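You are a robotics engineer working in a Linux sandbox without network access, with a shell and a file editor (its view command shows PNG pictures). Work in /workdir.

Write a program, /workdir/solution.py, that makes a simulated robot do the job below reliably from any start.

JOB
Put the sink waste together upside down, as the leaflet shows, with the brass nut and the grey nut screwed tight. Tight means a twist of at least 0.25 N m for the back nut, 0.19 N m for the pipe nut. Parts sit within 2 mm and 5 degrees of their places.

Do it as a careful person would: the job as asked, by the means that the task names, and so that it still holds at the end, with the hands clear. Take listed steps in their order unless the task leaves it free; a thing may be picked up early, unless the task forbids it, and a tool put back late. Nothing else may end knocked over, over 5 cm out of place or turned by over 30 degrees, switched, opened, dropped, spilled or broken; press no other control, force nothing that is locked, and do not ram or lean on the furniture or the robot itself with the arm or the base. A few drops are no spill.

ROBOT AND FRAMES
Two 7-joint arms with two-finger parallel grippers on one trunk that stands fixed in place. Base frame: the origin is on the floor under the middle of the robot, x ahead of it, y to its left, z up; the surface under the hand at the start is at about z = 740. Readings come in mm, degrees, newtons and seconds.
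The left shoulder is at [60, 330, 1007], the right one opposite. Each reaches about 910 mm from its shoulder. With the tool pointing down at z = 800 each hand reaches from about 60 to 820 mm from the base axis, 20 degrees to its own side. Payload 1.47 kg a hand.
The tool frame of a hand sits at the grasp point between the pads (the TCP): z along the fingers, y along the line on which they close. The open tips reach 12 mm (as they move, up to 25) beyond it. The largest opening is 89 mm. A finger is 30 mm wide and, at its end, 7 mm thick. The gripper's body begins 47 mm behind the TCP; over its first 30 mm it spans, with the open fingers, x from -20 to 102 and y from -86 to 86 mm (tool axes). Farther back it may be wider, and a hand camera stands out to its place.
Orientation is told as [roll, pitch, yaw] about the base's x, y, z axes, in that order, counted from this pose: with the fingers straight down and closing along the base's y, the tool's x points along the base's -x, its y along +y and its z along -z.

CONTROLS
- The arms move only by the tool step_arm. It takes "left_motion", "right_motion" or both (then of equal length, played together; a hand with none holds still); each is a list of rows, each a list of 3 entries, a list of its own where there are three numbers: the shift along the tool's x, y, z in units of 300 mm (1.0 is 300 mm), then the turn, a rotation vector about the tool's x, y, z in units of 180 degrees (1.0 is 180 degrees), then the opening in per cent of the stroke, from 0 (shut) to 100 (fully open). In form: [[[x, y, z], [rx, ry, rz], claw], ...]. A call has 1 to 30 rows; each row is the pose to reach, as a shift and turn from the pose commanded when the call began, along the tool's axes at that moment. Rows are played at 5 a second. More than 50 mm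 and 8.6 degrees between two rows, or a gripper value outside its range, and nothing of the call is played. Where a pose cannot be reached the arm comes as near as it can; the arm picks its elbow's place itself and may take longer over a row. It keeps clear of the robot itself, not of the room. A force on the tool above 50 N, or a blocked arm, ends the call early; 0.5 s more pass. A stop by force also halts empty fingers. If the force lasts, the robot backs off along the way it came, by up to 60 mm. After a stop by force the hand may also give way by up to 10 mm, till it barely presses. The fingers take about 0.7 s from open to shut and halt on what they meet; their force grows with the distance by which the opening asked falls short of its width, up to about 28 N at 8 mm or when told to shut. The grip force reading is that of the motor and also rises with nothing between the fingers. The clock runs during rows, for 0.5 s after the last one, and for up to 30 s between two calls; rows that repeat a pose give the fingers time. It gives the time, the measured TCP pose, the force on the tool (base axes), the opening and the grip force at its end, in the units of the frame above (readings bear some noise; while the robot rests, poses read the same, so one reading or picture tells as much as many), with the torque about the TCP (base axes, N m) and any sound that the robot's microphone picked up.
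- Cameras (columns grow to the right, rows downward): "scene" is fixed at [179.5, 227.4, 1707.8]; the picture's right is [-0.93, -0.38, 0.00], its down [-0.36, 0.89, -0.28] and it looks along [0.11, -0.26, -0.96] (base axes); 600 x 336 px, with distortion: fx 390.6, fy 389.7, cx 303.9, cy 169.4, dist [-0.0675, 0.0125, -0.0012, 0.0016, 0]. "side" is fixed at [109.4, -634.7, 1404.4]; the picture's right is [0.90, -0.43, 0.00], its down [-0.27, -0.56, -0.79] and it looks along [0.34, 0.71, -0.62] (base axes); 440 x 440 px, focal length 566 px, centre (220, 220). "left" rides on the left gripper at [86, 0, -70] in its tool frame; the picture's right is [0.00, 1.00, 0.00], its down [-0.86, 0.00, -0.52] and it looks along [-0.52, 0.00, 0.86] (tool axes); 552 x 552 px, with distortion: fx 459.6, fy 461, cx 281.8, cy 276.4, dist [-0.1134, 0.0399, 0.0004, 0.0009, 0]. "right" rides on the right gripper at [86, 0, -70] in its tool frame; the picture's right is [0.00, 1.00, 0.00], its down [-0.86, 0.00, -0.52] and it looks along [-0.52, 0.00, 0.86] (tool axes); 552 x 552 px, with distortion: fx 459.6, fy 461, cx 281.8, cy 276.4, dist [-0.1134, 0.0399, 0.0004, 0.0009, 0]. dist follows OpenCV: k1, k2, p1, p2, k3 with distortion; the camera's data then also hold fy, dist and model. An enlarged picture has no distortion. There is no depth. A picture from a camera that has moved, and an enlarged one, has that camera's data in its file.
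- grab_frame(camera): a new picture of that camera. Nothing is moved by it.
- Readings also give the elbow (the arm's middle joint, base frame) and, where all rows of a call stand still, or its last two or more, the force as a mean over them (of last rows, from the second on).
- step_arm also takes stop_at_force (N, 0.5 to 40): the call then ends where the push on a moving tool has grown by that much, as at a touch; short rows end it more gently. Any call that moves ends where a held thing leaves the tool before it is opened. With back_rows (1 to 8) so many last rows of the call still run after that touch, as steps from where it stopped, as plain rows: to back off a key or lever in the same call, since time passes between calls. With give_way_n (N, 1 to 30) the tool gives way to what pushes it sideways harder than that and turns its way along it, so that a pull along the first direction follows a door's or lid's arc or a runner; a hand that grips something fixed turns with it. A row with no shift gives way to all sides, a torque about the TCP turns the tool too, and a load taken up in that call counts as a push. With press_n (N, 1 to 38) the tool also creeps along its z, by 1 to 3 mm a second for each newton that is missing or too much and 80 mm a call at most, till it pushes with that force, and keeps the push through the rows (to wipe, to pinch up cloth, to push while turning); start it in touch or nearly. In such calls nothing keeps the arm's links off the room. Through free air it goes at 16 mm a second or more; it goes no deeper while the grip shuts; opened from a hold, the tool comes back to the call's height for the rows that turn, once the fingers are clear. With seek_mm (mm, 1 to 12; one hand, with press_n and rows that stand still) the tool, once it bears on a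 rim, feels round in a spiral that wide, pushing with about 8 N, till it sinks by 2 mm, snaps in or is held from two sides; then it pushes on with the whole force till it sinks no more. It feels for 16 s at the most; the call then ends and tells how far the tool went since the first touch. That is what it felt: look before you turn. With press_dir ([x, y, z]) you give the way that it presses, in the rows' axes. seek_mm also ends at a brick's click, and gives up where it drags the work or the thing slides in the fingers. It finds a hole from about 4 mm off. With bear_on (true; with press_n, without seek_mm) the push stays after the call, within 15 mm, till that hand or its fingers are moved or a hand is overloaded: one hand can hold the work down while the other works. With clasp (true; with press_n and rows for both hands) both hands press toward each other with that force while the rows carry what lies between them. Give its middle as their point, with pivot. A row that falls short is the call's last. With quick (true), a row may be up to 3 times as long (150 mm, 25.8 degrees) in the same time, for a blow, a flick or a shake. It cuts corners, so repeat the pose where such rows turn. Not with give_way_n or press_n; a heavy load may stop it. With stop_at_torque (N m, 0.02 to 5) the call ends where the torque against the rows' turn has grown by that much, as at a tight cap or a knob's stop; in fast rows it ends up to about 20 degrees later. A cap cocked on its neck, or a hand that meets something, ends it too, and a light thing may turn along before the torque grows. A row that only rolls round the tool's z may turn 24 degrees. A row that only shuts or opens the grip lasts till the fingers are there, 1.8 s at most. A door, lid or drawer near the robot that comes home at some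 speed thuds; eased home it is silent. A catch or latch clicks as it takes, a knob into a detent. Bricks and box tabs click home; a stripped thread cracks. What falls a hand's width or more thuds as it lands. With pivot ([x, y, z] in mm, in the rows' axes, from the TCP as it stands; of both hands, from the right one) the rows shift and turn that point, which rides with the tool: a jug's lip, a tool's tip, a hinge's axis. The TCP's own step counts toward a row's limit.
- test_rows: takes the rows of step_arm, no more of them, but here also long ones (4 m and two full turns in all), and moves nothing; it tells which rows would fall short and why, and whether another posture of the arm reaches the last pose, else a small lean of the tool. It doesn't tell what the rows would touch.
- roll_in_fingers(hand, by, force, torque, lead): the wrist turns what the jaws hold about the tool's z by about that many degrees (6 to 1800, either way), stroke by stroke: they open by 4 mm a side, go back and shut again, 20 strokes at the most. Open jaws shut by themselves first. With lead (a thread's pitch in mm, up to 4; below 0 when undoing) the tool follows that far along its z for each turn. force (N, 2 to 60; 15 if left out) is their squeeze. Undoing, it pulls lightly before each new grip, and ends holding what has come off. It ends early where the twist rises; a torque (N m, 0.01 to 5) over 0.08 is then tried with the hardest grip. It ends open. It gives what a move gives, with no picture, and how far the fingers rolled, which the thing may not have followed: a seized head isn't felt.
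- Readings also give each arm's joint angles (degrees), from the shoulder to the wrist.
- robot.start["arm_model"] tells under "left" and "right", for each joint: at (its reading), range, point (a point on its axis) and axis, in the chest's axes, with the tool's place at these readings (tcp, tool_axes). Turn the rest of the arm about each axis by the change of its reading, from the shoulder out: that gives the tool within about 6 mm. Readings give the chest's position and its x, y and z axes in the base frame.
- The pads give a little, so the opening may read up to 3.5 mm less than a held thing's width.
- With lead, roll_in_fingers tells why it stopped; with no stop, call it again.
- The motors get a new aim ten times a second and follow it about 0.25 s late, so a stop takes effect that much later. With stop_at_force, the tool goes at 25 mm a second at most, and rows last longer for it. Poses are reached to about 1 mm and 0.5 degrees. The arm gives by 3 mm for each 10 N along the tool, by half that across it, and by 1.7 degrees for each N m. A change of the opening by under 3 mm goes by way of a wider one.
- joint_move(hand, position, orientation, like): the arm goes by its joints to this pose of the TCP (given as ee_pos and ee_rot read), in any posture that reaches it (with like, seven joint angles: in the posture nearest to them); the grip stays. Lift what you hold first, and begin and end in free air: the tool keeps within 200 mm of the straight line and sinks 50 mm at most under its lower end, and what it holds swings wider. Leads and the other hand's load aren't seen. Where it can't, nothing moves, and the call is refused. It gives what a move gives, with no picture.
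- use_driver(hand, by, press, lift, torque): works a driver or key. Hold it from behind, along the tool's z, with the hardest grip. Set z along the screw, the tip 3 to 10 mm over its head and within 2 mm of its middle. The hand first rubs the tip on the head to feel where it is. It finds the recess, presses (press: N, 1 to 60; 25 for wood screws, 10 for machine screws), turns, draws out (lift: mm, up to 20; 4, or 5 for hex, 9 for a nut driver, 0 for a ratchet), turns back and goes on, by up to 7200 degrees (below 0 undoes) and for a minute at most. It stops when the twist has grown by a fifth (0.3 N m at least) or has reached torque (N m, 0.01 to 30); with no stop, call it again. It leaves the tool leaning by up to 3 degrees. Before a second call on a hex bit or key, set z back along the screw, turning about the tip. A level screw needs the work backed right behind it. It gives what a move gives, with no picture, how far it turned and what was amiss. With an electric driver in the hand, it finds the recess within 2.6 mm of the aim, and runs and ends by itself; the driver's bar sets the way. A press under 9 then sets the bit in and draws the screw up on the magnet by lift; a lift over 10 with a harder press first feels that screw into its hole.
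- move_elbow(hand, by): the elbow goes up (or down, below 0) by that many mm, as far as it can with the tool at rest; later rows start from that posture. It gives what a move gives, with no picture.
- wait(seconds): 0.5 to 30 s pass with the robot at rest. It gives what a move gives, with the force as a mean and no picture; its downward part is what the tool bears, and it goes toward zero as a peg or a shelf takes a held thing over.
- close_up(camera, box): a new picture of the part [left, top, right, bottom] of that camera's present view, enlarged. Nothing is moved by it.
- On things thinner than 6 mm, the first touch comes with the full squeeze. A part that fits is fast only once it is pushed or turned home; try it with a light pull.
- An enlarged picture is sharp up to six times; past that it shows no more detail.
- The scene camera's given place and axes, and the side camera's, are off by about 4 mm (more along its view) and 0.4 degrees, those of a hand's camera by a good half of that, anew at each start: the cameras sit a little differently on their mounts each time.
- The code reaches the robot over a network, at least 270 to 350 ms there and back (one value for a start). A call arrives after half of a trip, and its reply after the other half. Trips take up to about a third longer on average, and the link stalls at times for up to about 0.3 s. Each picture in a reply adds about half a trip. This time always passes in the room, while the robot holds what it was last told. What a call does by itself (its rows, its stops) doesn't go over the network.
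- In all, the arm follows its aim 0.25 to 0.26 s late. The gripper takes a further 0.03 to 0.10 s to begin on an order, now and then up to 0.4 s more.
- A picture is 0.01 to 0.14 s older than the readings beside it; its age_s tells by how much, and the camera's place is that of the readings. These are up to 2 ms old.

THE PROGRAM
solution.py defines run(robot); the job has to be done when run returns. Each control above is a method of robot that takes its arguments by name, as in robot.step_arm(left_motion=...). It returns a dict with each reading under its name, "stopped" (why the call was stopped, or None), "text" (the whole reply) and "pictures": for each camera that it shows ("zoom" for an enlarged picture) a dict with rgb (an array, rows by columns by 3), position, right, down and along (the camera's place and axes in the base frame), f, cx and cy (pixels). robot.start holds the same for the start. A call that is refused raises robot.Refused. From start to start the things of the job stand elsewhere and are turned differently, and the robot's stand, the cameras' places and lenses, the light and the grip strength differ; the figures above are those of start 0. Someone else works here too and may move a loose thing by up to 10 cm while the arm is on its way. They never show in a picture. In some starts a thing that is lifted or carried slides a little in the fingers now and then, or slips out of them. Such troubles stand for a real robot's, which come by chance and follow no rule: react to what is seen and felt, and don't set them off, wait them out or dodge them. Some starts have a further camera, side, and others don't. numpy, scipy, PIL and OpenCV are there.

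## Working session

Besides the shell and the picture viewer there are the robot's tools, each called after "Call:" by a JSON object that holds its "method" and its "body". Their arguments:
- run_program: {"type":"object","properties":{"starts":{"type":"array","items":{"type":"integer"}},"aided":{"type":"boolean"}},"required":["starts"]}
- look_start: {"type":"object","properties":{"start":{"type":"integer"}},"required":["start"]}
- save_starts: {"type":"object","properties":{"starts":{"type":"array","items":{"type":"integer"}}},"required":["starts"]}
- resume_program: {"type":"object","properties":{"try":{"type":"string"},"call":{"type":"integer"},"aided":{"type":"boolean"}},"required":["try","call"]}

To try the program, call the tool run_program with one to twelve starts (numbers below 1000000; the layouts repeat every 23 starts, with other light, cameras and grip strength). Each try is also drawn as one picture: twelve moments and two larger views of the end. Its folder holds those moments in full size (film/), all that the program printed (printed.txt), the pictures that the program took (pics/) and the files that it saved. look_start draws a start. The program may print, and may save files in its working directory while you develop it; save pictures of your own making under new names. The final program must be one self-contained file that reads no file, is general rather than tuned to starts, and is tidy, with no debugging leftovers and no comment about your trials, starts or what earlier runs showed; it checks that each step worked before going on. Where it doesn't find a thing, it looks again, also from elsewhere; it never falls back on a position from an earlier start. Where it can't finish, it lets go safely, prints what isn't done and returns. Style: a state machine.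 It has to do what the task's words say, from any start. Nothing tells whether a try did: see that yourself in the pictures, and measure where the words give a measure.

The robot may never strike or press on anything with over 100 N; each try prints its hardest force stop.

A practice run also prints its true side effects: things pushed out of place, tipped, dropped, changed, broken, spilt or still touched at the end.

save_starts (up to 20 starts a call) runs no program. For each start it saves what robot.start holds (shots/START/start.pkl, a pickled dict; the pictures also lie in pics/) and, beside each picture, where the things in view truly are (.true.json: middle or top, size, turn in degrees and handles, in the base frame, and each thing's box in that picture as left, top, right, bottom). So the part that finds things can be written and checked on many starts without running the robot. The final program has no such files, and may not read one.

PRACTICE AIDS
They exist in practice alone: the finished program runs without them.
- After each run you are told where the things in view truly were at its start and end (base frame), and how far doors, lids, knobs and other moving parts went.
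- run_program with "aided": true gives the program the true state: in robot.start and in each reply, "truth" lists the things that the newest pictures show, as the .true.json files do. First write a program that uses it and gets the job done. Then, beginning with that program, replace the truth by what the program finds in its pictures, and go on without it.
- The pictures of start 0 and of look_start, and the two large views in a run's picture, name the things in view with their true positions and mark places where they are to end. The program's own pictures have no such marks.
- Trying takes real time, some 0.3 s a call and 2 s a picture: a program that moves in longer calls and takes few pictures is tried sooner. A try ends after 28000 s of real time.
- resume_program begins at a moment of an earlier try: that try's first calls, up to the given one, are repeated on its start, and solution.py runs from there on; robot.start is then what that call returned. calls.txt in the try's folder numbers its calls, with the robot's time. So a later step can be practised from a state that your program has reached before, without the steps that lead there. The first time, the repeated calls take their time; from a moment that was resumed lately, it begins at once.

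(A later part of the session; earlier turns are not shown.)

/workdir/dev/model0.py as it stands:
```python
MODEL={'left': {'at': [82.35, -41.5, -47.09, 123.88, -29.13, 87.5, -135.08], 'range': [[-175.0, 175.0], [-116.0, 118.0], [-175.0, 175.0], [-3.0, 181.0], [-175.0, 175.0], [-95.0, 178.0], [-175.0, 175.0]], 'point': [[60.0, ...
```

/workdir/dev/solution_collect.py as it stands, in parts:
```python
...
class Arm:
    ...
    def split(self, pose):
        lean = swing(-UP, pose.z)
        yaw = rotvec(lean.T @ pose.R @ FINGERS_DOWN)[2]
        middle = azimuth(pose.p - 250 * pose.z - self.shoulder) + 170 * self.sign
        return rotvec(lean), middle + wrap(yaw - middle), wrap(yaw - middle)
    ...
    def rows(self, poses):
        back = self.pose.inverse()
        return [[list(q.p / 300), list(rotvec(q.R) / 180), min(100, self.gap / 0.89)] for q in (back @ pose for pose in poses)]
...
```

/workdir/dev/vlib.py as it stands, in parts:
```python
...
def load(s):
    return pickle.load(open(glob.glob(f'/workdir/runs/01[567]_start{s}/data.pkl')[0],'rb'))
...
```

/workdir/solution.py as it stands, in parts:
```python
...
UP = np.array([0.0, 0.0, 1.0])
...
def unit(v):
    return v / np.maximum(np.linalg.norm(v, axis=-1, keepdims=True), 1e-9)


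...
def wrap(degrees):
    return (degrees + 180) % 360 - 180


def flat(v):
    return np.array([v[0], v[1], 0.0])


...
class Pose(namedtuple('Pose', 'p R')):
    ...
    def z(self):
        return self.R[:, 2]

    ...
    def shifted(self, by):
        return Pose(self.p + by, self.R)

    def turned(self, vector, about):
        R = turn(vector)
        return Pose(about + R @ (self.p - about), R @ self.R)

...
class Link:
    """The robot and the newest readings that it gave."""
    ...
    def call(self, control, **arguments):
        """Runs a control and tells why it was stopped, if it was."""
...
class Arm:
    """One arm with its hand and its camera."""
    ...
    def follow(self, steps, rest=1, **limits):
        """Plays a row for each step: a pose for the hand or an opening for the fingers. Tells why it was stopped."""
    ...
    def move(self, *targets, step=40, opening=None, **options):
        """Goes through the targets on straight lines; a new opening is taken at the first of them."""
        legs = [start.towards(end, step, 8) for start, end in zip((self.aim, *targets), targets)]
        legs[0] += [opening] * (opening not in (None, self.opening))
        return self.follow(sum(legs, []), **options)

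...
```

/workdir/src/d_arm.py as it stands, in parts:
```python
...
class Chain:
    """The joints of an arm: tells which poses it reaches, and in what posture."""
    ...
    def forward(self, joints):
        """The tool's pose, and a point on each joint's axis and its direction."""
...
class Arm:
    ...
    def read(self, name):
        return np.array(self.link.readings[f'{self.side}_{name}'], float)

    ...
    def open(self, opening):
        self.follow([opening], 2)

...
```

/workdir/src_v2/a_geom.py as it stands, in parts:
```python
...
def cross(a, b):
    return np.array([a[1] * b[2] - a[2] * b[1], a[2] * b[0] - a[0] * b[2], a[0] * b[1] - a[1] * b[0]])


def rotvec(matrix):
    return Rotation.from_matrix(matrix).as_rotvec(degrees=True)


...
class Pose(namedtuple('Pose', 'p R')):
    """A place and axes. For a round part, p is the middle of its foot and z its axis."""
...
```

Call:
{"method": "resume_program", "body": {"try": "027_start75", "call": 134, "aided": true}}

```text
start 75: the program ran to its end; ended at 447 s after 57 calls; force stops 0; side effects: sw back is still touched; picture: runs/028_start75/film.png
truly, at the start (base frame, mm): rubber washer middle [430.0, 225.0, 758.0], turned -90.0 degrees; fibre washer middle [335.0, 225.0, 758.0], turned -90.0 degrees; collar seal middle [433.0, 140.0, 755.0], turned -101.0 degrees; tail pipe middle [524.0, -31.0, 758.0], turned 98.0 degrees; trap nut middle [393.0, -157.0, 758.0], turned -175.0 degrees; cone seal middle [310.0, -177.0, 755.0], turned -38.0 degrees; back nut middle [262.0, 55.0, 753.0], turned -46.0 degrees; pipe nut middle [305.0, -73.0, 761.0], turned -112.0 degrees; teal cloth middle [383.0, 384.0, 758.0]; sink waste middle [380.0, 40.0, 771.0], turned -90.0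 degrees; orange towel middle [624.0, 396.0, 760.0]; parts board middle [380.0, 40.0, 748.0], turned -90.0 degrees; leaflet middle [665.0, 40.0, 873.0], turned -82.0 degrees; linen tray middle [480.0, -340.0, 763.0], turned -90.0 degrees
truly, at the end (base frame, mm): rubber washer middle [387.0, 45.0, 753.0], turned -115.0 degrees; fibre washer middle [387.0, 45.0, 758.0], turned -99.0 degrees; collar seal middle [434.0, 141.0, 755.0], turned -101.0 degrees; tail pipe middle [524.0, -30.0, 758.0], turned 98.0 degrees; trap nut middle [394.0, -156.0, 758.0], turned -175.0 degrees; cone seal middle [311.0, -176.0, 755.0], turned -38.0 degrees; back nut middle [387.0, 45.0, 767.0], turned -101.0 degrees; pipe nut middle [306.0, -72.0, 761.0], turned -112.0 degrees; sink waste middle [387.0, 45.0, 771.0], turned -115.0 degrees; parts board middle [381.0, 41.0, 748.0], turned -90.0 degrees; leaflet middle [665.0, 40.0, 873.0], turned -82.0 degrees; teal cloth middle [383.0, 384.0, 758.0]; linen tray middle [480.0, -340.0, 763.0], turned -90.0 degrees; orange towel middle [624.0, 396.0, 760.0]
] pose [-0.1 -0.1  0. ] [0.1 0.1 0. ] F [ 3.7  0.  17.7] T [ 0.02 -0.44 -0.  ] [  53.7   21.5   -4.8  122.3    2.3   36.1 -111.4]
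[15.   4.5  0.   0.   0.   0. ] pose [-0.2 -0.1 -0.1] [0.2 0.2 0. ] F [ 4.5 -0.4 25.4] T [ 0.07 -0.64 -0.01] [  53.7   21.5   -4.8  122.4    2.1   35.9 -111.3]
[15.   7.5  0.   0.   0.   0. ] pose [-0.2 -0.1 -0.1] [0.3 0.3 0. ] F [-0.8 -0.5 24.5] T [ 0.15 -0.71 -0.01] [  53.8   21.4   -4.8  122.5    1.9   35.7 -111.1]
[15.  10.5  0.   0.   0.   0. ] pose [ 0.6 -0.   0.2] [0.3 0.7 0.1] F [-7.5 -0.7 21. ] T [ 0.14 -0.6   0.03] [  53.8   21.    -4.8  123.2    1.8   35.  -111.1]
[15.   7.5  2.   0.   0.   0. ] pose [ 0.8  0.2 -0.2] [0.3 0.3 0.1] F [ 0.1 -3.3 25. ] T [ 0.17 -0.69 -0.06] [  53.7   21.3   -4.7  122.8    1.8   35.6 -111.1]
[15.   7.5 -2.   0.   0.   0. ] pose [ 0.8  0.2 -0.2] [0.3 0.3 0.1] F [-0.2  1.9 23. ] T [ 0.13 -0.69  0.1 ] [  53.7   21.3   -4.7  122.8    1.7   35.6 -111. ]
[15.   7.5  0.   1.   0.   0. ] pose [ 0.8 -0.1 -0.2] [0.9 0.5 0. ] F [-0.2 -0.8 23.2] T [-0.11 -0.56 -0.07] [  54.3   21.1   -5.1  123.1    1.    35.2 -110.2]
[15.   7.5  0.  -1.   0.   0. ] pose [ 0.8  0.4 -0.1] [-0.4  0.2  0.1] F [-0.7 -1.5 23.1] T [ 0.34 -0.79 -0.02] [  52.9   21.3   -4.1  122.7    2.6   35.8 -112. ]
[15.   7.5  0.   0.   1.   0. ] pose [1.  0.4 0. ] [0.2 0.7 0. ] F [ 0.  -0.9 23.5] T [ 0.17 -0.92 -0.02] [  53.5   21.    -4.5  123.3    1.8   35.  -111.1]
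[15.   7.5  0.   0.  -1.   0. ] pose [ 0.7  0.5 -0.2] [0.1 0.1 0.1] F [ 0.  -0.2 22.7] T [ 0.03 -0.52  0.1 ] [  53.3   21.3   -4.3  122.7    1.9   35.8 -111.3]
[15.   7.5  0.   0.   2.   0. ] pose [1.3 0.5 0.6] [0.2 1.5 0. ] F [ 1.1 -0.8 25. ] T [ 0.2  -1.01 -0.04] [  53.4   20.6   -4.4  124.1    1.7   33.8 -111. ]
[15.   7.5  0.   0.  -2.   0. ] pose [-0.3  0.2 -0.1] [-0.2 -0.1  0.1] F [ 1.7  0.5 24.5] T [-0.18  0.29 -0.06] [  52.8   21.6   -4.   122.1    2.2   36.4 -111.6]
[15.   7.5  0.   0.   0.   0. ] pose [-0.2  0.1 -0.1] [0.3 0.3 0.1] F [-1.7 -0.3 22.8] T [ 0.12 -0.65 -0.05] [  53.3   21.4   -4.2  122.5    1.5   35.7 -110.9]
[10.  5.  0.  0.  0.  0.] pose [-0.2  0.1 -0.1] [0.3 0.2 0.1] F [-0.9 -0.7 15.5] T [ 0.06 -0.42 -0.01] [  53.2   21.4   -4.2  122.5    1.4   35.8 -110.9]
[5.  2.5 0.  0.  0.  0. ] pose [-0.2  0.1 -0.1] [0.2 0.2 0.2] F [-1.2  0.3  7.4] T [ 0.08 -0.27 -0.01] [  53.1   21.4   -4.   122.5    1.5   35.8 -111. ]
[0. 0. 0. 0. 0. 0.] pose [0.1 0.1 0. ] [0.1 0.  0.2] F [0.2 0.5 1. ] T [-0.05 -0.04  0.  ] [  52.9   21.4   -3.9  122.4    1.7   36.  -111.2]
```

Call:
{"method": "resume_program", "body": {"try": "027_start78", "call": 284, "aided": true}}

```text
start 78: the program ran to its end; ended at 845 s after 57 calls; force stops 0; side effects: sw nut is still touched; picture: runs/029_start78/film.png
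truly, at the start (base frame, mm): rubber washer middle [430.0, 175.0, 758.0], turned -90.0 degrees; fibre washer middle [335.0, 175.0, 758.0], turned -90.0 degrees; collar seal middle [302.0, 83.0, 755.0], turned 29.0 degrees; tail pipe middle [364.0, -143.0, 795.0], turned 138.0 degrees; trap nut middle [454.0, -222.0, 758.0], turned 103.0 degrees; cone seal middle [364.0, -210.0, 755.0], turned 5.0 degrees; back nut middle [293.0, -47.0, 755.0], turned 93.0 degrees; pipe nut middle [275.0, -171.0, 760.0], turned -117.0 degrees; sink waste middle [380.0, -10.0, 771.0], turned -90.0 degrees; parts board middle [380.0, -10.0, 748.0], turned -90.0 degrees; linen tray middle [480.0, -390.0, 763.0], turned -90.0 degrees; teal cloth middle [383.0, 334.0, 758.0]; leaflet middle [675.0, -12.0, 873.0], turned -103.0 degrees; orange towel middle [624.0, 346.0, 760.0]; divider middle [390.0, -550.0, 774.0], turned 0.0 degrees
truly, at the end (base frame, mm): rubber washer middle [440.0, -150.0, 753.0], turned 156.0 degrees; fibre washer middle [438.0, -149.0, 758.0], turned 170.0 degrees; collar seal middle [304.0, 84.0, 755.0], turned 29.0 degrees; tail pipe middle [366.0, -142.0, 795.0], turned 138.0 degrees; trap nut middle [455.0, -221.0, 758.0], turned 103.0 degrees; cone seal middle [366.0, -209.0, 755.0], turned 5.0 degrees; back nut middle [439.0, -149.0, 767.0], turned 20.0 degrees; pipe nut middle [420.0, 11.0, 761.0], turned -127.0 degrees; parts board middle [382.0, -9.0, 748.0], turned -90.0 degrees; sink waste middle [439.0, -149.0, 771.0], turned -173.0 degrees; leaflet middle [675.0, -12.0, 873.0], turned -103.0 degrees; divider middle [390.0, -550.0, 774.0], turned 0.0 degrees; teal cloth middle [383.0, 334.0, 758.0]; divider middle [390.0, -595.0, 774.0],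 turned 0.0 degrees; divider middle [390.0, -640.0, 774.0], turned 0.0 degrees; slotted block middle [390.0, -595.0, 749.0], turned 0.0 degrees
.8 0.  0.  0.  0. ] pose [-0.1 -0.1 -0.1] [ 0.1  0.2 -0.2] F [ 2.9  1.1 32.5] T [ 0.18 -0.02 -0.02] [  23.1   25.1    1.9  122.4   56.9   53.7 -139.6]
[9.  2.7 0.  0.  0.  0. ] pose [-0.2 -0.1 -0.1] [ 0.   0.3 -0.2] F [ 6.2  1.4 39.6] T [ 0.17  0.01 -0.06] [  23.    25.2    2.   122.3   56.9   53.7 -139.7]
[9.  4.5 0.  0.  0.  0. ] pose [-0.3 -0.1 -0.1] [ 0.1  0.5 -0.3] F [-0.5  1.3 36.9] T [ 0.25  0.09 -0.08] [  23.    25.1    2.1  122.4   57.    53.6 -140. ]
[9.  6.3 0.  0.  0.  0. ] pose [-0.2 -0.2 -0.2] [ 0.1  0.8 -0.2] F [-2.5  1.3 37.4] T [0.25 0.1  0.02] [  22.9   25.     2.1  122.6   57.2   53.5 -140.4]
[9.  4.5 2.  0.  0.  0. ] pose [-0.2 -0.2 -0.2] [ 0.1  0.7 -0.3] F [-0.2 -1.1 38.2] T [ 0.19 -0.13 -0.02] [  22.9   25.     2.1  122.6   57.2   53.5 -140.3]
[ 9.   4.5 -2.   0.   0.   0. ] pose [-0.2 -0.2 -0.2] [ 0.1  0.7 -0.3] F [ 1.7  3.8 39.4] T [0.17 0.01 0.01] [  22.8   25.1    2.2  122.5   57.2   53.5 -140.3]
[9.  4.5 0.  1.  0.  0. ] pose [-0.2 -0.3 -0.2] [ 0.3  0.6 -0.3] F [ 0.4  1.8 37.2] T [-0.12  0.05  0.01] [  22.7   25.2    2.2  122.4   57.1   53.8 -140.3]
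[ 9.   4.5  0.  -1.   0.   0. ] pose [-0.2 -0.3 -0.1] [-0.2  1.  -0.1] F [-1.5  0.7 35.2] T [ 0.7   0.05 -0.09] [  22.9   24.8    2.3  122.9   57.4   53.  -140.5]
[9.  4.5 0.  0.  1.  0. ] pose [-0.1 -0.3 -0.1] [-0.   1.5 -0.2] F [ 0.4  2.3 37.1] T [ 0.1  -0.08  0.14] [  22.6   24.8    2.5  123.1   57.9   52.9 -141.4]
[ 9.   4.5  0.   0.  -1.   0. ] pose [-0.3 -0.4 -0.1] [ 0.   0.3 -0.2] F [ 1.   1.5 38.8] T [ 0.11  0.08 -0.03] [  22.8   25.2    2.2  122.3   56.7   53.7 -139.6]
[9.  4.5 0.  0.  2.  0. ] pose [ 0.  -0.5  0. ] [-0.1  2.6 -0.3] F [ 1.   1.9 39.6] T [ 0.24 -0.15 -0.11] [  22.2   24.5    2.9  123.6   58.8   52.3 -142.9]
[ 9.   4.5  0.   0.  -2.   0. ] pose [-0.6 -0.5  0.1] [-0.1 -0.6 -0.2] F [-2.   1.4 37.6] T [0.24 0.18 0.08] [  22.9   25.4    2.2  121.8   55.7   54.  -138.2]
[9.  4.5 0.  0.  0.  0. ] pose [-0.2 -0.6  0. ] [-0.1  0.8 -0.1] F [-0.8  1.  38. ] T [0.19 0.08 0.04] [  22.6   24.9    2.5  122.7   57.    53.2 -140.1]
[6. 3. 0. 0. 0. 0.] pose [-0.3 -0.6  0. ] [-0.1  0.7 -0.2] F [ 0.9  1.3 32.8] T [0.13 0.03 0.03] [  22.5   25.     2.6  122.6   56.9   53.2 -140.1]
[3.  1.5 0.  0.  0.  0. ] pose [-0.3 -0.6  0. ] [-0.1  0.5 -0.2] F [ 0.4  0.4 29.1] T [ 0.23  0.09 -0.15] [  22.6   25.1    2.5  122.5   56.7   53.4 -139.7]
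[0. 0. 0. 0. 0. 0.] pose [-0.3 -0.7  0. ] [-0.   0.3 -0.3] F [ 0.7  0.6 22. ] T [0.17 0.14 0.01] [  22.6   25.1    2.5  122.4   56.5   53.5 -139.4]
```

```bash
cd /workdir; cat > dev/stiff2.py <<'E'
import sys,re,glob,pickle,numpy as np
src=''.join(open(f'src/{n}.py').read() for n in 'a_geom b_model c_vision d_arm'.split()); exec(src); exec(open('dev/model0.py').read())
from scipy.optimize import nnls
np.set_printoptions(precision=1,suppress=True,linewidth=200)
for files in (['028_start75'],['029_start78'],['028_start75','029_start78']):
  A=[];B=[];T_=[]
  for f in files:
    side,D,cp,ca=pickle.load(open(f'runs/{f}/stiff.pkl','rb')); ch=Chain(MODEL[side],Pose(np.array(cp),np.array(ca).T))
    for aim,pose,F,T,q in D:
        aim,pose=Pose(*aim),Pose(*pose)
        tool,pts,ax=ch.forward(q); J=np.c_[np.cross(ax,tool.p-pts)/1000,ax].T
        tau=J.T@np.r_[F,T]; W=np.array([1000]*3+[57.3*4]*3)[:,None]
        A.append(np.c_[J*tau*W,J*np.tanh(tau/.3)*W]); B.append(np.r_[pose.p-aim.p,4*rotvec(pose.R@aim.R.T)]); T_.append(tau)
  a,b=np.vstack(A),np.concatenate(B)
  c,res=nnls(a[:,:7],b); print(files,'stiff',1/np.maximum(c,1e-5),'rms %.2f'%(res/len(b)**.5))
  c2,res=nnls(a,b); print('   with friction',1/np.maximum(c2[:7],1e-5),np.degrees(c2[7:])*10,'rms %.2f'%(res/len(b)**.5))
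for x,y,t in list(zip(A,B,T_))[::2]: print(y,x[:,:7]@c,t)
E
OMP_NUM_THREADS=1 python dev/stiff2.py; head -5 runs/028_start75/printed.txt; head -4 runs/029_start78/printed.txt
```

```text
['028_start75'] stiff [100000.     431.7    550.2   7573.8     45.7 100000.  100000. ] rms 2.01
   with friction [100000.     431.7    547.4   7575.8 100000.  100000.  100000. ] [0.  0.  0.  0.  4.6 0.  0. ] rms 2.01
['029_start78'] stiff [  2366.5   1370.5 100000.    1936.9 100000.     467.7     46.4] rms 1.17
   with friction [  2385.3   1370.7 100000.    1936.7 100000.     467.5 100000. ] [0. 0. 0. 0. 0. 0. 4.] rms 1.17
['028_start75', '029_start78'] stiff [  4409.6    922.5 100000.    1884.5 100000.     323.2     51.1] rms 2.41
   with friction [  1902.5   2460.4 100000.    2124.8 100000.     382.9     52.6] [0.  5.6 0.  0.  0.  0.  0. ] rms 2.30
[0. 0. 0. 0. 0. 0.] [-0. -0.  0. -0.  0. -0.] [ 0.1 -0.1  0.1 -0.   0.1  0.1  0. ]
[ 2.   2.4 10.   0.2 -0.5  0. ] [ 1.7  2.2  4.7  1.9 -1.4  0. ] [-0.  -7.5 -0.3 -3.8 -0.  -0.   0. ]
[ 5.   5.9 14.9  0.2 -1.8  0. ] [ 3.7  4.7  8.1  3.8 -3.   0. ] [  0.2 -11.6  -0.2  -8.1  -0.1  -1.4   0. ]
[ 3.   6.3 14.8  0.2 -1.8  0.4] [ 3.4  4.6  8.   3.7 -2.9 -0.1] [  1.6 -11.7   1.3  -7.8   0.2  -1.2   0.1]
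[ 4.3  5.1 14.8  1.9 -1.   0. ] [ 3.4  4.4  7.6  3.6 -2.8 -0.2] [  0.3 -11.    0.   -7.5   0.1  -1.3   0.1]
[ 4.5  4.7 15.  -1.4  0.3  0. ] [ 3.1  4.   7.3  3.3 -2.6 -0. ] [  0.4 -10.7   0.1  -7.1  -0.   -0.9   0. ]
[ 4.4  4.4 15.6 -2.2  0.8  0.1] [ 3.1  4.   7.4  3.3 -2.6 -0.1] [  0.4 -11.1   0.   -7.1  -0.1  -0.8   0. ]
[ 5.1  5.8 14.9  0.2 -1.8  0.4] [ 3.7  4.6  7.8  3.8 -3.  -0.1] [  0.1 -11.   -0.2  -8.   -0.   -1.6   0. ]
[ 1.8  2.   4.9 -0.1 -1.3  0.8] [ 1.3  1.6  2.6  1.3 -1.1 -0. ] [-0.1 -3.7 -0.3 -2.8 -0.1 -0.6  0. ]
[0.1 0.  0.  0.  0.  0. ] [ 2.2 -2.   6.2 -1.7 -1.7 -0.4] [ 0.  -9.8  1.4 -6.   1.6  1.8  0.1]
[ 1.5 -1.2  5.9 -0.8 -0.5 -0.8] [ 2.6 -3.   8.9 -2.7 -2.3 -0.9] [  0.5 -14.1   2.6  -7.9   2.    3.1   0. ]
[ 3.7 -3.   8.9 -1.7 -1.3 -1.3] [ 3.9 -3.5 10.7 -3.2 -3.6 -1.3] [  0.7 -16.9   3.2 -10.8   2.8   3.1  -0.1]
[ 5.  -1.4  8.8 -2.2 -2.1 -1.3] [ 4.5 -3.4 10.9 -2.9 -3.5 -0.5] [ -0.5 -17.4   1.9 -11.2   2.7   2.7   0.1]
[ 3.8 -2.8  8.8  0.4 -3.8 -1.4] [ 3.8 -3.5 10.6 -3.1 -3.4 -1.1] [  0.9 -16.8   3.2 -10.4   2.6   3.   -0. ]
[ 3.7 -2.7  8.9 -1.3 -1.8 -0.6] [ 3.6 -3.5 10.5 -2.9 -2.7 -0.5] [  0.9 -16.6   3.4 -10.3   2.8   3.2   0.2]
[ 3.7 -2.5  9.  -1.3 -2.2 -1.3] [ 3.6 -3.8 11.1 -3.3 -3.  -1. ] [  1.  -17.5   3.7 -10.7   2.7   3.7   0.1]
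[ 3.9 -2.6  9.  -1.7 -2.7 -0.6] [ 4.3 -3.5 11.  -3.1 -3.6 -0.9] [  0.4 -17.4   3.  -11.3   2.9   2.9   0. ]
[ 1.7 -0.7  3.  -1.1 -1.7 -0.9] [ 3.  -2.7  8.3 -2.6 -2.9 -1.2] [  0.3 -13.2   2.3  -8.2   2.    2.4  -0.1]
[0. 0. 0. 0. 0. 0.] pose [0. 0. 0.] [0. 0. 0.] F [-0.  -0.2  0.4] T [-0.05 -0.11 -0.01] [  53.8   21.5   -4.9  122.4    2.4   36.1 -111.6]
[5.  1.5 0.  0.  0.  0. ] pose [0. 0. 0.] [0. 0. 0.] F [1.4 0.2 8.5] T [-0.04 -0.24  0.03] [  53.7   21.5   -4.8  122.3    2.4   36.1 -111.6]
[10.  3.  0.  0.  0.  0.] pose [-0.1 -0.1  0. ] [0.1 0.1 0. ] F [ 3.7  0.  17.7] T [ 0.02 -0.44 -0.  ] [  53.7   21.5   -4.8  122.3    2.3   36.1 -111.4]
[15.   4.5  0.   0.   0.   0. ] pose [-0.2 -0.1 -0.1] [0.2 0.2 0. ] F [ 4.5 -0.4 25.4] T [ 0.07 -0.64 -0.01] [  53.7   21.5   -4.8  122.4    2.1   35.9 -111.3]
[15.   7.5  0.   0.   0.   0. ] pose [-0.2 -0.1 -0.1] [0.3 0.3 0. ] F [-0.8 -0.5 24.5] T [ 0.15 -0.71 -0.01] [  53.8   21.4   -4.8  122.5    1.9   35.7 -111.1]
[0. 0. 0. 0. 0. 0.] pose [-0.1 -0.1  0. ] [0. 0. 0.] F [ 0.8  0.3 21.8] T [0.18 0.07 0.12] [  23.2   25.     1.9  122.5   56.9   53.6 -139.3]
[3.  0.9 0.  0.  0.  0. ] pose [-0.1 -0.1  0. ] [ 0.1  0.1 -0.1] F [ 1.2  1.3 26.1] T [0.14 0.02 0.11] [  23.2   25.1    1.9  122.4   56.9   53.7 -139.4]
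[6.  1.8 0.  0.  0.  0. ] pose [-0.1 -0.1 -0.1] [ 0.1  0.2 -0.2] F [ 2.9  1.1 32.5] T [ 0.18 -0.02 -0.02] [  23.1   25.1    1.9  122.4   56.9   53.7 -139.6]
[9.  2.7 0.  0.  0.  0. ] pose [-0.2 -0.1 -0.1] [ 0.   0.3 -0.2] F [ 6.2  1.4 39.6] T [ 0.17  0.01 -0.06] [  23.    25.2    2.   122.3   56.9   53.7 -139.7]
```

```bash
cd /workdir; cat >> dev/stiff2.py <<'E'
print()
for f in ['028_start75','029_start78']:
    side,D,cp,ca=pickle.load(open(f'runs/{f}/stiff.pkl','rb')); ch=Chain(MODEL[side],Pose(np.array(cp),np.array(ca).T))
    print(f,cp)
    q0=D[0][4]
    for aim,pose,F,T,q in D:
        aim,pose=Pose(*aim),Pose(*pose)
        tool,pts,ax=ch.forward(q); J=np.c_[np.cross(ax,tool.p-pts)/1000,ax].T
        tau=J.T@np.r_[F,T]
        d=np.r_[(pose.p-aim.p)/1000,np.radians(rotvec(pose.R@aim.R.T))]
        J6=J[:,[0,1,3,4,5,6]]
        print('dq',np.degrees(np.linalg.solve(J6,d)).round(2).tolist(),'tau',tau[[0,1,3,4,5,6]].round(2).tolist(),'fk',tool.p-pose.p)
E
OMP_NUM_THREADS=1 python dev/stiff2.py | sed -n '/^028/,$p'
```

```text
028_start75 [0.0, 0.0, 1007.3]
dq [0.0, -0.0, -0.0, 0.0, 0.0, -0.0] tau [0.08, -0.1, -0.04, 0.05, 0.08, 0.01] fk [ 0.  -0.6 -0.4]
dq [-0.02, -0.42, -0.41, -0.1, 0.83, 0.07] tau [-0.07, -3.64, -1.96, -0.03, -0.05, -0.03] fk [0.5 0.1 0.2]
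dq [-0.01, -0.89, -0.72, -0.3, 1.47, 0.24] tau [-0.03, -7.51, -3.85, -0.04, -0.01, 0.0] fk [ 0.6 -0.1  0.2]
dq [-0.0, -1.3, -1.12, -0.55, 2.24, 0.45] tau [0.18, -10.97, -5.9, -0.05, -0.22, 0.0] fk [ 0.7 -0.4 -0. ]
dq [0.03, -0.93, -1.66, -0.76, 2.25, 0.67] tau [0.22, -11.62, -8.07, -0.07, -1.4, 0.0] fk [0.6 0.3 0.5]
dq [0.02, -0.84, -1.75, -0.67, 1.85, 0.48] tau [0.37, -11.46, -10.2, -0.07, -2.92, -0.04] fk [ 0.4 -0.2  0.4]
dq [0.24, -1.07, -1.41, -0.77, 2.15, 0.78] tau [1.6, -11.68, -7.81, 0.19, -1.21, 0.05] fk [ 0.  -0.2 -0.2]
dq [-0.22, -1.08, -1.41, -0.76, 2.15, 0.31] tau [-0.83, -10.7, -7.23, -0.34, -1.15, -0.11] fk [ 0.1 -0.3 -0.2]
dq [-0.08, -1.18, -1.19, -0.0, 1.84, -0.09] tau [0.3, -10.99, -7.48, 0.14, -1.31, 0.06] fk [ 0.1 -0.1  0.4]
dq [0.06, -1.02, -1.55, -1.32, 2.37, 1.07] tau [0.72, -10.81, -7.46, -0.07, -1.18, 0.02] fk [-0.2 -0.  -0.1]
dq [-0.06, -0.86, -1.99, -0.54, 3.15, 0.4] tau [0.41, -10.71, -7.13, -0.05, -0.94, 0.01] fk [-0.3 -0.1 -0. ]
dq [-0.08, -1.43, -0.61, -0.33, 0.91, 0.09] tau [0.18, -10.7, -7.21, -0.11, -1.23, -0.11] fk [-0.7  0.3  0. ]
dq [-0.07, -0.91, -2.15, -0.65, 3.59, 0.47] tau [0.37, -11.08, -7.05, -0.06, -0.79, 0.03] fk [-0.1  0.  -0.3]
dq [-0.1, -1.65, -0.05, 0.14, -0.24, -0.31] tau [-0.29, -12.09, -7.84, 0.12, -1.73, 0.06] fk [ 0.3 -0.4  0. ]
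dq [0.02, -0.93, -1.66, -0.72, 2.25, 0.52] tau [0.08, -11.03, -7.97, -0.04, -1.55, 0.04] fk [-0.2  0.9  0.3]
dq [0.05, -0.61, -1.1, -0.71, 1.48, 0.53] tau [0.33, -7.5, -5.33, 0.01, -1.0, 0.0] fk [ 0.3 -0.1  0.2]
dq [0.04, -0.32, -0.49, -0.48, 0.61, 0.24] tau [-0.13, -3.67, -2.85, -0.07, -0.61, 0.0] fk [-0.6  0.6  0.2]
dq [0.02, -0.03, 0.05, -0.16, -0.06, -0.05] tau [-0.24, -0.39, -0.17, -0.01, 0.02, -0.0] fk [-0.1  0.5  0.4]
029_start78 [-0.4, 0.0, 1007.1]
dq [-0.01, 0.01, -0.02, -0.01, 0.01, 0.01] tau [0.01, -9.8, -5.97, 1.65, 1.77, 0.06] fk [-0.2 -0.   0.1]
dq [-0.06, -0.24, -0.18, -0.24, 0.37, 0.24] tau [0.49, -11.57, -6.84, 1.91, 2.34, 0.09] fk [-0.2 -0.4 -0.1]
dq [-0.06, -0.57, -0.24, -0.4, 0.54, 0.45] tau [0.55, -14.12, -7.9, 2.05, 3.09, 0.02] fk [ 0.4  0.3 -0. ]
dq [-0.07, -0.88, -0.33, -0.62, 0.76, 0.78] tau [0.72, -16.69, -8.5, 2.12, 4.05, -0.02] fk [ 0.6 -0.  -0.2]
dq [-0.05, -0.63, -0.68, -0.51, 0.82, 0.58] tau [0.71, -16.9, -10.8, 2.81, 3.06, -0.08] fk [ 0.1 -0.5  0.2]
dq [0.02, -0.51, -0.83, -0.23, 0.63, 0.34] tau [0.61, -17.52, -11.8, 3.17, 2.83, -0.01] fk [0.2 0.3 0.2]
dq [-0.3, -0.62, -0.68, -0.5, 0.82, 0.24] tau [-0.52, -17.38, -11.16, 2.72, 2.67, 0.1] fk [0.2 0.3 0.2]
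dq [0.21, -0.76, -0.43, -0.14, 0.55, 0.4] tau [1.82, -17.37, -10.16, 2.85, 3.99, 0.03] fk [ 0.5 -0.   0. ]
dq [0.28, -1.0, -0.35, -0.77, -0.01, 0.81] tau [0.86, -16.85, -10.41, 2.62, 3.03, -0.04] fk [0.  0.1 0. ]
dq [-0.39, -0.5, -0.57, 0.4, 1.21, -0.45] tau [0.41, -16.19, -10.7, 2.96, 3.05, 0.0] fk [-0.2 -0.3  0. ]
dq [0.0, -0.78, -0.5, -0.46, 0.56, 0.67] tau [0.94, -16.6, -10.25, 2.8, 3.25, 0.17] fk [-0.2 -0.1 -0.3]
dq [-0.05, -0.88, -0.22, 0.29, 0.36, -0.5] tau [0.76, -17.47, -10.63, 2.72, 3.31, -0.06] fk [ 0.1  0.1 -0.2]
dq [-0.02, -0.8, -0.5, -0.56, 0.58, 0.55] tau [1.03, -17.5, -10.7, 2.7, 3.69, 0.06] fk [ 0.5 -0.3  0.2]
dq [-0.0, -0.94, -0.2, 0.27, 0.22, -0.52] tau [0.58, -17.65, -11.72, 3.21, 2.76, -0.03] fk [-0.1 -0.1 -0.3]
dq [0.01, -0.88, -0.36, -0.25, 0.39, 0.35] tau [0.44, -17.44, -11.3, 2.95, 2.91, 0.0] fk [-0.  -0.   0.1]
dq [-0.02, -0.58, -0.24, -0.12, 0.23, -0.04] tau [0.59, -14.66, -8.94, 2.33, 2.8, 0.02] fk [ 0.1 -0.1 -0.2]
dq [-0.04, -0.28, -0.14, -0.06, 0.12, -0.22] tau [0.32, -13.18, -8.23, 2.01, 2.42, -0.14] fk [-0.5 -0.  -0.6]
dq [-0.08, 0.08, -0.13, -0.09, 0.08, -0.41] tau [0.29, -9.96, -6.1, 1.61, 1.86, -0.07] fk [-0.5 -0.1 -0.2]
```

```bash
cd /workdir; cat > dev/push.py <<'E'
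import sys,re,glob,numpy as np
np.set_printoptions(precision=1,suppress=True,linewidth=200)
for f in sorted(glob.glob('runs/027_start*/printed.txt')):
    st='';rows={}
    for l in open(f):
        if l.startswith('STATE'): st=' '.join(l.split()[1:3])
        m=re.match(r'\s+(\w) step_(\d+) t([\d.]+) (\[.*?\]) (\[.*?\]) F (\[.*?\]) T (\[.*?\]) g (\S+) (\S+) q (\[.*?\])',l)
        if not m or not st.startswith('screw') or 'torque=' in l: continue
        p,r,F,T,q=[np.array(eval(m.group(i)),float) for i in (4,5,6,7,10)]
        d=np.array([60,330 if m.group(1)=='l' else -330,0])-p*[1,1,0]; R=np.linalg.norm(d); d/=R; B=np.array([d,np.cross([0,0,1],d),[0,0,1]])
        rows.setdefault(st,[]).append(np.r_[R,B@F,B@T*10,(r[2]-np.degrees(np.arctan2(-d[1],-d[0]))+180)%360-180,float(m.group(9))])
    for k,v in rows.items(): v=np.array(v[:6]); print(f[14:16],k,np.median(v,0),'sd',v[:,1:4].std(0))
E
python dev/push.py | sort -k3,3 -k4,4
```

```text
81 screw back [454.4   4.6  -0.   13.1   0.4  -1.6   0.1 -75.1  27.6] sd [0.5 0.4 1.4]
78 screw back [455.3   4.1   0.4  13.1  -0.1  -1.2  -0.2 -74.9  27.9] sd [1.1 0.5 0.9]
75 screw back [489.8   5.1   0.3  14.2   0.3  -1.5   0.1 -69.1  28. ] sd [0.6 0.4 0.7]
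85 screw back [490.1   4.7  -0.4  12.4   0.1  -1.5  -0.3 -70.7  27.8] sd [0.3 0.6 1. ]
91 screw back [521.8   3.9   0.6  11.9   0.1  -1.3   0.2 -74.9  28. ] sd [0.6 0.4 1.2]
80 screw back [525.1   4.9   0.3  12.4   0.3  -1.4  -0.1 -75.1  23. ] sd [0.4 0.8 1.1]
83 screw back [527.1   4.4   0.5  10.8  -0.1  -1.1  -0.1 -74.8  20.9] sd [0.6 0.3 0.6]
86 screw back [530.2   4.3   0.4  12.7  -0.   -2.    0.2 -72.6  27.9] sd [0.5 0.4 0.9]
95 screw back [565.2   5.5   1.3  13.2   0.1  -2.4   0.  -72.8  26.7] sd [1.3 0.7 1.6]
89 screw back [612.9   3.5   0.4  11.    0.1  -1.4   0.1 -70.4  27.9] sd [1.2 0.8 1.4]
87 screw back [615.7   3.5  -0.3  11.1   0.   -1.4   0.2 -70.3  21.9] sd [0.7 0.8 0.5]
77 screw back [618.4   3.3   0.   10.9   0.3  -1.4   0.2 -69.7  27.7] sd [1.1 0.4 1.5]
81 screw pipe [465.7   4.9   0.2  15.3   1.1  -1.   -0.4 150.8  27.6] sd [0.7 0.7 0.7]
78 screw pipe [472.7   5.5   1.2  16.1   1.2  -1.8  -0.2 141.4  27.9] sd [0.5 0.8 0.9]
75 screw pipe [524.8   4.4   0.3  14.1   0.9  -2.   -0.2 141.9  27.7] sd [1.1 0.6 1.1]
80 screw pipe [527.8   5.8   0.5  14.8   0.1  -2.3  -0.1 -51.3  22.9] sd [0.9 0.5 1.1]
89 screw pipe [532.8   5.4   0.6  14.2   1.3  -1.   -0.2 141.6  28. ] sd [0.8 0.8 1. ]
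91 screw pipe [539.9   5.2   0.7  15.2   0.2  -2.3   0.1 -53.4  27.9] sd [1.  0.4 0.8]
83 screw pipe [541.2   4.5   0.3  12.2   1.1  -1.4  -0.3 124.5  21.1] sd [1.2 0.5 0.7]
87 screw pipe [547.3   5.7   0.9  15.1  -0.2  -2.2   0.2 -61.8  22. ] sd [0.9 0.6 1.1]
```

```bash
cd /workdir; cat > dev/k2.py <<'E'
def run(robot):
    link=Link(robot); robot.start['arm_model']=MODEL; robot.start['pictures']={s:robot.grab_frame(camera=s)['pictures'][s] for s in ('left','right')}
    link.call('wait',seconds=.5)
    side='left' if link.readings['left_grasp_force']>10 else 'right'
    a=Arm(link,side); a.opening=0; base=a.pose; name='back nut' if abs(base.z[2])>.9 else 'pipe nut'
    inward=unit(flat(a.chain.shoulder-base.p)); across=cross(UP,inward); B=np.array([inward,across,UP])
    def pushing(pose,n,k=(.28,.06)): return pose.turned(-across*k[1]*n,pose.p).shifted((k[0]*inward-.62*UP)*n)
    def tell(tag,st=''):
        F=a.read('mean force') if side+'_mean force' in link.readings else a.read('contact_force'); T=a.read('wrist_torque')
        r=robot.grab_frame(camera=side); Tr={t['name']:t for t in r['truth']}
        print(tag,'pose',(B@(a.pose.p-base.p)).round(1),(B@rotvec(a.pose.R@base.R.T)).round(1),'F',(B@F).round(1),'T',(B@T).round(2),Tr['sink waste']['centre'],Tr['sink waste']['yaw'],wrap(Tr['sink waste']['yaw']-Tr[name]['yaw']),st[:40],flush=True)
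    for n,k in ((12,(.28,.06)),(21,(.28,.06)),(21,(.28,.03)),(21,(.28,.08)),(21,(.2,.06)),(30,(.28,.06))):
        print(n,k)
        a.follow([70,70,base,base,base,base,0],0,quick=True); now=a.pose
        a.move(pushing(now,n,k),step=10,rest=2); tell('  push')
        for j in range(2):
            st=a.follow([pushing(now.turned(-UP*(t+10*j),now.p),n,k) for t in (2,4,6,8,10)],0); tell('  turn',st)
        a.move(now.turned(-UP*20,now.p),step=10)
E
cat src/[a-d]_*.py dev/model0.py dev/k2.py > solution.py; python -m py_compile solution.py
```

```text
(no output)
```

Call:
{"method": "resume_program", "body": {"try": "027_start75", "call": 134, "aided": true}}

```text
start 75: the program ran to its end; ended at 439 s after 51 calls; force stops 0; side effects: sw back is still touched; picture: runs/030_start75/film.png
truly, at the start (base frame, mm): rubber washer middle [430.0, 225.0, 758.0], turned -90.0 degrees; fibre washer middle [335.0, 225.0, 758.0], turned -90.0 degrees; collar seal middle [433.0, 140.0, 755.0], turned -101.0 degrees; tail pipe middle [524.0, -31.0, 758.0], turned 98.0 degrees; trap nut middle [393.0, -157.0, 758.0], turned -175.0 degrees; cone seal middle [310.0, -177.0, 755.0], turned -38.0 degrees; back nut middle [262.0, 55.0, 753.0], turned -46.0 degrees; pipe nut middle [305.0, -73.0, 761.0], turned -112.0 degrees; teal cloth middle [383.0, 384.0, 758.0]; sink waste middle [380.0, 40.0, 771.0], turned -90.0 degrees; orange towel middle [624.0, 396.0, 760.0]; parts board middle [380.0, 40.0, 748.0], turned -90.0 degrees; leaflet middle [665.0, 40.0, 873.0], turned -82.0 degrees; linen tray middle [480.0, -340.0, 763.0], turned -90.0 degrees
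truly, at the end (base frame, mm): rubber washer middle [387.0, 44.0, 753.0], turned 128.0 degrees; fibre washer middle [387.0, 44.0, 758.0], turned 143.0 degrees; collar seal middle [434.0, 141.0, 755.0], turned -101.0 degrees; tail pipe middle [524.0, -30.0, 758.0], turned 97.0 degrees; trap nut middle [394.0, -156.0, 758.0], turned -175.0 degrees; cone seal middle [311.0, -176.0, 755.0], turned -38.0 degrees; back nut middle [387.0, 44.0, 767.0], turned 140.0 degrees; pipe nut middle [306.0, -72.0, 761.0], turned -112.0 degrees; sink waste middle [387.0, 44.0, 771.0], turned 129.0 degrees; parts board middle [381.0, 41.0, 748.0], turned -90.0 degrees; leaflet middle [665.0, 40.0, 873.0], turned -82.0 degrees; teal cloth middle [383.0, 384.0, 758.0]; linen tray middle [480.0, -340.0, 763.0], turned -90.0 degrees; orange towel middle [624.0, 396.0, 760.0]
12 (0.28, 0.06)
  push pose [-0.   0.4  0. ] [-0.2 -0.1 -0. ] F [ 1.5 -0.5 12.6] T [ 0.01 -0.15  0.  ] [388.0, 45.0, 771.0] -115.0 -14.0 
  turn pose [0.6 0.5 0. ] [-0.1 -0.  -9.8] F [ 3.1  0.6 17.5] T [ 0.04 -0.51 -0.04] [387.0, 44.0, 771.0] -125.0 -14.0 
  turn pose [ 0.1 -0.  -0.1] [ -0.1  -0.  -19.8] F [ 3.7  1.5 14.3] T [-0.21  0.27  0.1 ] [387.0, 45.0, 771.0] -135.0 -14.0 
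21 (0.28, 0.06)
  push pose [0.4 0.  0. ] [0.1 0.  0.3] F [ 0.9 -0.3 19.7] T [ 0.08 -0.71  0.03] [387.0, 44.0, 771.0] -135.0 -14.0 
  turn pose [ 0.4 -0.  -0.1] [-0.   0.  -9.2] F [-4.4 -0.6 14. ] T [-0.05 -0.25 -0.03] [387.0, 44.0, 771.0] -144.0 -13.0 
  turn pose [ 0.6 -0.1 -0.1] [  0.1   0.  -19.1] F [-2.  -0.  16.8] T [-0.19 -0.01  0.15] [387.0, 44.0, 771.0] -154.0 -13.0 
21 (0.28, 0.03)
  push pose [ 0.8 -0.3 -0.1] [-0.   0.1  0.2] F [ 0.5 -0.1 20.1] T [ 0.07 -0.64  0.01] [387.0, 44.0, 771.0] -154.0 -13.0 
  turn pose [ 0.5  0.7 -0.2] [ 0.1  0.1 -9.5] F [-3.7  2.3 15.8] T [-0.03 -0.3   0.13] [388.0, 44.0, 771.0] -164.0 -13.0 
  turn pose [ 0.4  0.6 -0.2] [ -0.    0.1 -19.3] F [ 1.   2.6 22.8] T [-0.03 -0.78  0.22] [388.0, 44.0, 771.0] -173.0 -13.0 
21 (0.28, 0.08)
  push pose [-0.2  0.5 -0.2] [-0.2 -0.2  0.1] F [ 1.2  0.1 20.2] T [-0.07  0.4   0.08] [387.0, 45.0, 771.0] -174.0 -13.0 
  turn pose [-0.2 -0.5 -0.2] [-0.4 -0.2 -9.2] F [ 3.5 -1.1 20.7] T [-0.11  0.57  0.09] [387.0, 45.0, 771.0] 177.0 -13.0 
  turn pose [-0.  -1.3 -0.3] [  0.   -0.1 -19.4] F [ 4.6 -1.9 21.2] T [0.02 0.57 0.13] [386.0, 46.0, 771.0] 167.0 -13.0 
21 (0.2, 0.06)
  push pose [ 0.3 -0.1 -0.2] [0.1 0.  0.2] F [ 4.1 -0.8 21.4] T [-0.   -0.21 -0.06] [387.0, 45.0, 771.0] 167.0 -12.0 
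  turn pose [-0.8  1.3 -0.3] [-0.   0.1 -9.3] F [-1.4  0.7 19.4] T [ 0.07 -0.49  0.21] [388.0, 45.0, 771.0] 157.0 -13.0 
  turn pose [-0.8  1.3 -0.3] [ -0.   -0.  -19.2] F [ 2.   0.6 21.9] T [-0.01 -0.62  0.32] [388.0, 45.0, 771.0] 148.0 -12.0 
30 (0.28, 0.06)
  push pose [ 0.1  0.8 -0.2] [0.  0.  0.2] F [ 1.1 -0.1 27.9] T [-0.   -0.11 -0.01] [387.0, 44.0, 771.0] 147.0 -13.0 
  turn pose [-0.2  0.4 -0.3] [ 0.   0.  -9.1] F [ 0.3  0.4 29.3] T [ 0.12 -0.67  0.18] [387.0, 45.0, 771.0] 139.0 -12.0 
  turn pose [-0.3  0.5 -0.4] [  0.2   0.  -19. ] F [-0.1 -0.3 28. ] T [ 0.02 -0.42  0.27] [387.0, 45.0, 771.0] 130.0 -11.0
```

```bash
cd /workdir; python - <<'E'
s=open('dev/k2.py').read()
i=s.index('    for n,k in')
s=s[:i]+'''    for n,k in ((12,(.28,.06)),(21,(.28,.06)),(21,(.28,.02)),(34,(.28,.06)),(34,(.28,.02))):
        out=[]
        for thr in np.array([.008,.011,.014,.017])*n:
            a.follow([70,70,base,base,base,base,0],0,quick=True); now=a.pose
            a.move(pushing(now,n,k),step=10,rest=2); F=a.read('mean force')[2]; T0=a.read('wrist_torque')[2]
            st=a.follow([pushing(now.turned(-UP*t,now.p),n,k) for t in range(3,25,3)],0,stop_at_torque=thr)
            print(f'{n} {k} F{F} thr {thr:.2f} T0 {T0}',end=' '); tell('',st[:17])
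            if not st: a.move(now.turned(-UP*24,now.p),step=10)
'''
open('dev/k3.py','w').write(s)
E
cat src/[a-d]_*.py dev/model0.py dev/k3.py > solution.py; python -m py_compile solution.py
```

```text
(no output)
```

Call:
{"method": "resume_program", "body": {"try": "027_start75", "call": 134, "aided": true}}

```text
start 75: the program ran to its end; ended at 547 s after 95 calls; force stops 0; side effects: sw back is still touched; picture: runs/031_start75/film.png
truly, at the start (base frame, mm): rubber washer middle [430.0, 225.0, 758.0], turned -90.0 degrees; fibre washer middle [335.0, 225.0, 758.0], turned -90.0 degrees; collar seal middle [433.0, 140.0, 755.0], turned -101.0 degrees; tail pipe middle [524.0, -31.0, 758.0], turned 98.0 degrees; trap nut middle [393.0, -157.0, 758.0], turned -175.0 degrees; cone seal middle [310.0, -177.0, 755.0], turned -38.0 degrees; back nut middle [262.0, 55.0, 753.0], turned -46.0 degrees; pipe nut middle [305.0, -73.0, 761.0], turned -112.0 degrees; teal cloth middle [383.0, 384.0, 758.0]; sink waste middle [380.0, 40.0, 771.0], turned -90.0 degrees; orange towel middle [624.0, 396.0, 760.0]; parts board middle [380.0, 40.0, 748.0], turned -90.0 degrees; leaflet middle [665.0, 40.0, 873.0], turned -82.0 degrees; linen tray middle [480.0, -340.0, 763.0], turned -90.0 degrees
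truly, at the end (base frame, mm): rubber washer middle [388.0, 45.0, 753.0], turned -52.0 degrees; fibre washer middle [388.0, 45.0, 758.0], turned -38.0 degrees; collar seal middle [434.0, 141.0, 755.0], turned -101.0 degrees; tail pipe middle [525.0, -30.0, 758.0], turned 97.0 degrees; trap nut middle [394.0, -156.0, 758.0], turned -175.0 degrees; cone seal middle [311.0, -175.0, 755.0], turned -38.0 degrees; back nut middle [388.0, 45.0, 767.0], turned -41.0 degrees; pipe nut middle [306.0, -71.0, 761.0], turned -112.0 degrees; sink waste middle [388.0, 45.0, 771.0], turned -50.0 degrees; parts board middle [381.0, 41.0, 748.0], turned -90.0 degrees; leaflet middle [665.0, 40.0, 873.0], turned -82.0 degrees; teal cloth middle [383.0, 384.0, 758.0]; linen tray middle [480.0, -340.0, 763.0], turned -90.0 degrees; orange towel middle [624.0, 396.0, 760.0]
.3 0.1] T [-0.05  0.05  0.02] [386.0, 47.0, 771.0] -177.0 -14.0 stopped in row 3 
21 (0.28, 0.06) F19.43 thr 0.23 T0 0.06  pose [ 0.4 -0.7 -0.2] [ -0.1  -0.  -23.8] F [ 0.9 -1.2 22.9] T [-0.13 -0.69  0.21] [385.0, 46.0, 771.0] 159.0 -13.0 
21 (0.28, 0.06) F16.8 thr 0.29 T0 0.2  pose [-0.2 -0.3  0. ] [ -0.2  -0.1 -23.5] F [ 4.2 -0.7 19. ] T [0.03 0.4  0.17] [386.0, 46.0, 771.0] 135.0 -13.0 
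21 (0.28, 0.06) F22.24 thr 0.36 T0 -0.05  pose [-0.3  0.3 -0.2] [ -0.4  -0.2 -23.4] F [ 3.9 -0.5 21.5] T [0.01 0.63 0.01] [387.0, 46.0, 771.0] 112.0 -12.0 
21 (0.28, 0.02) F19.91 thr 0.17 T0 0.0  pose [-0.2  1.  -0.1] [-0.1 -0.  -0.5] F [0.1 0.5 0.6] T [-0.02 -0.03  0.05] [388.0, 45.0, 771.0] 111.0 -12.0 stopped in row 2 
21 (0.28, 0.02) F22.61 thr 0.23 T0 0.04  pose [-0.  -0.6 -0.1] [-0.   0.  -0.2] F [-0.3  0.3  1. ] T [ 0.08 -0.03  0.06] [388.0, 45.0, 771.0] 111.0 -12.0 stopped in row 2 
21 (0.28, 0.02) F20.71 thr 0.29 T0 0.03  pose [-0.6  0.8 -0.2] [ -0.1   0.1 -24.1] F [-0.8  0.6 16.8] T [-0.13 -0.34  0.16] [388.0, 45.0, 771.0] 88.0 -12.0 
21 (0.28, 0.02) F16.47 thr 0.36 T0 -0.16  pose [-0.7 -0.2 -0.1] [  0.1   0.  -23.9] F [-0.1  1.5 18.6] T [-0.04 -0.61  0.15] [387.0, 46.0, 771.0] 65.0 -12.0 
34 (0.28, 0.06) F32.83 thr 0.27 T0 -0.02  pose [-0.2 -0.8  0. ] [ 0.1 -0.1 -0. ] F [-0.4 -0.2 -0.3] T [-0.09 -0.04  0.04] [387.0, 45.0, 771.0] 66.0 -12.0 stopped in row 2 
34 (0.28, 0.06) F33.52 thr 0.37 T0 -0.01  pose [-0.9  0.6 -0.2] [-0.1 -0.  -1.6] F [1.7 0.9 4.5] T [-0.17 -0.06  0.1 ] [387.0, 46.0, 771.0] 65.0 -12.0 stopped in row 3 
34 (0.28, 0.06) F34.44 thr 0.48 T0 0.01  pose [-2.  -1.1 -0.2] [ -0.1  -0.1 -23.5] F [ 8.1 -0.1 36.3] T [-0.15  0.27  0.32] [387.0, 48.0, 771.0] 42.0 -11.0 
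34 (0.28, 0.06) F32.02 thr 0.58 T0 0.02  pose [-1.2 -2.5 -0.4] [ -0.3  -0.1 -23.4] F [ 4.6 -1.5 35.1] T [-0.06  0.01  0.34] [385.0, 48.0, 771.0] 19.0 -11.0 
34 (0.28, 0.02) F31.95 thr 0.27 T0 -0.05  pose [ 0.6  0.  -0.1] [-0.   0.1  0. ] F [1.8 0.4 2.7] T [-0.11  0.08  0.06] [386.0, 45.0, 771.0] 19.0 -11.0 stopped in row 2 
34 (0.28, 0.02) F34.95 thr 0.37 T0 0.14  pose [-0.5  2.5 -0.2] [ -0.1   0.1 -24.1] F [-2.6  3.7 30. ] T [-0.02 -0.78  0.35] [389.0, 44.0, 771.0] -4.0 -10.0 
34 (0.28, 0.02) F34.42 thr 0.48 T0 -0.02  pose [-0.6  3.2 -0.4] [  0.2   0.2 -23.8] F [-2.3  4.1 30.5] T [-0.   -0.68  0.39] [390.0, 44.0, 771.0] -26.0 -9.0 
34 (0.28, 0.02) F33.31 thr 0.58 T0 0.02  pose [-1.5  2.  -0.3] [ -0.    0.2 -23.9] F [-3.3  3.1 30.9] T [ 0.02 -0.26  0.4 ] [389.0, 45.0, 771.0] -50.0 -9.0
```

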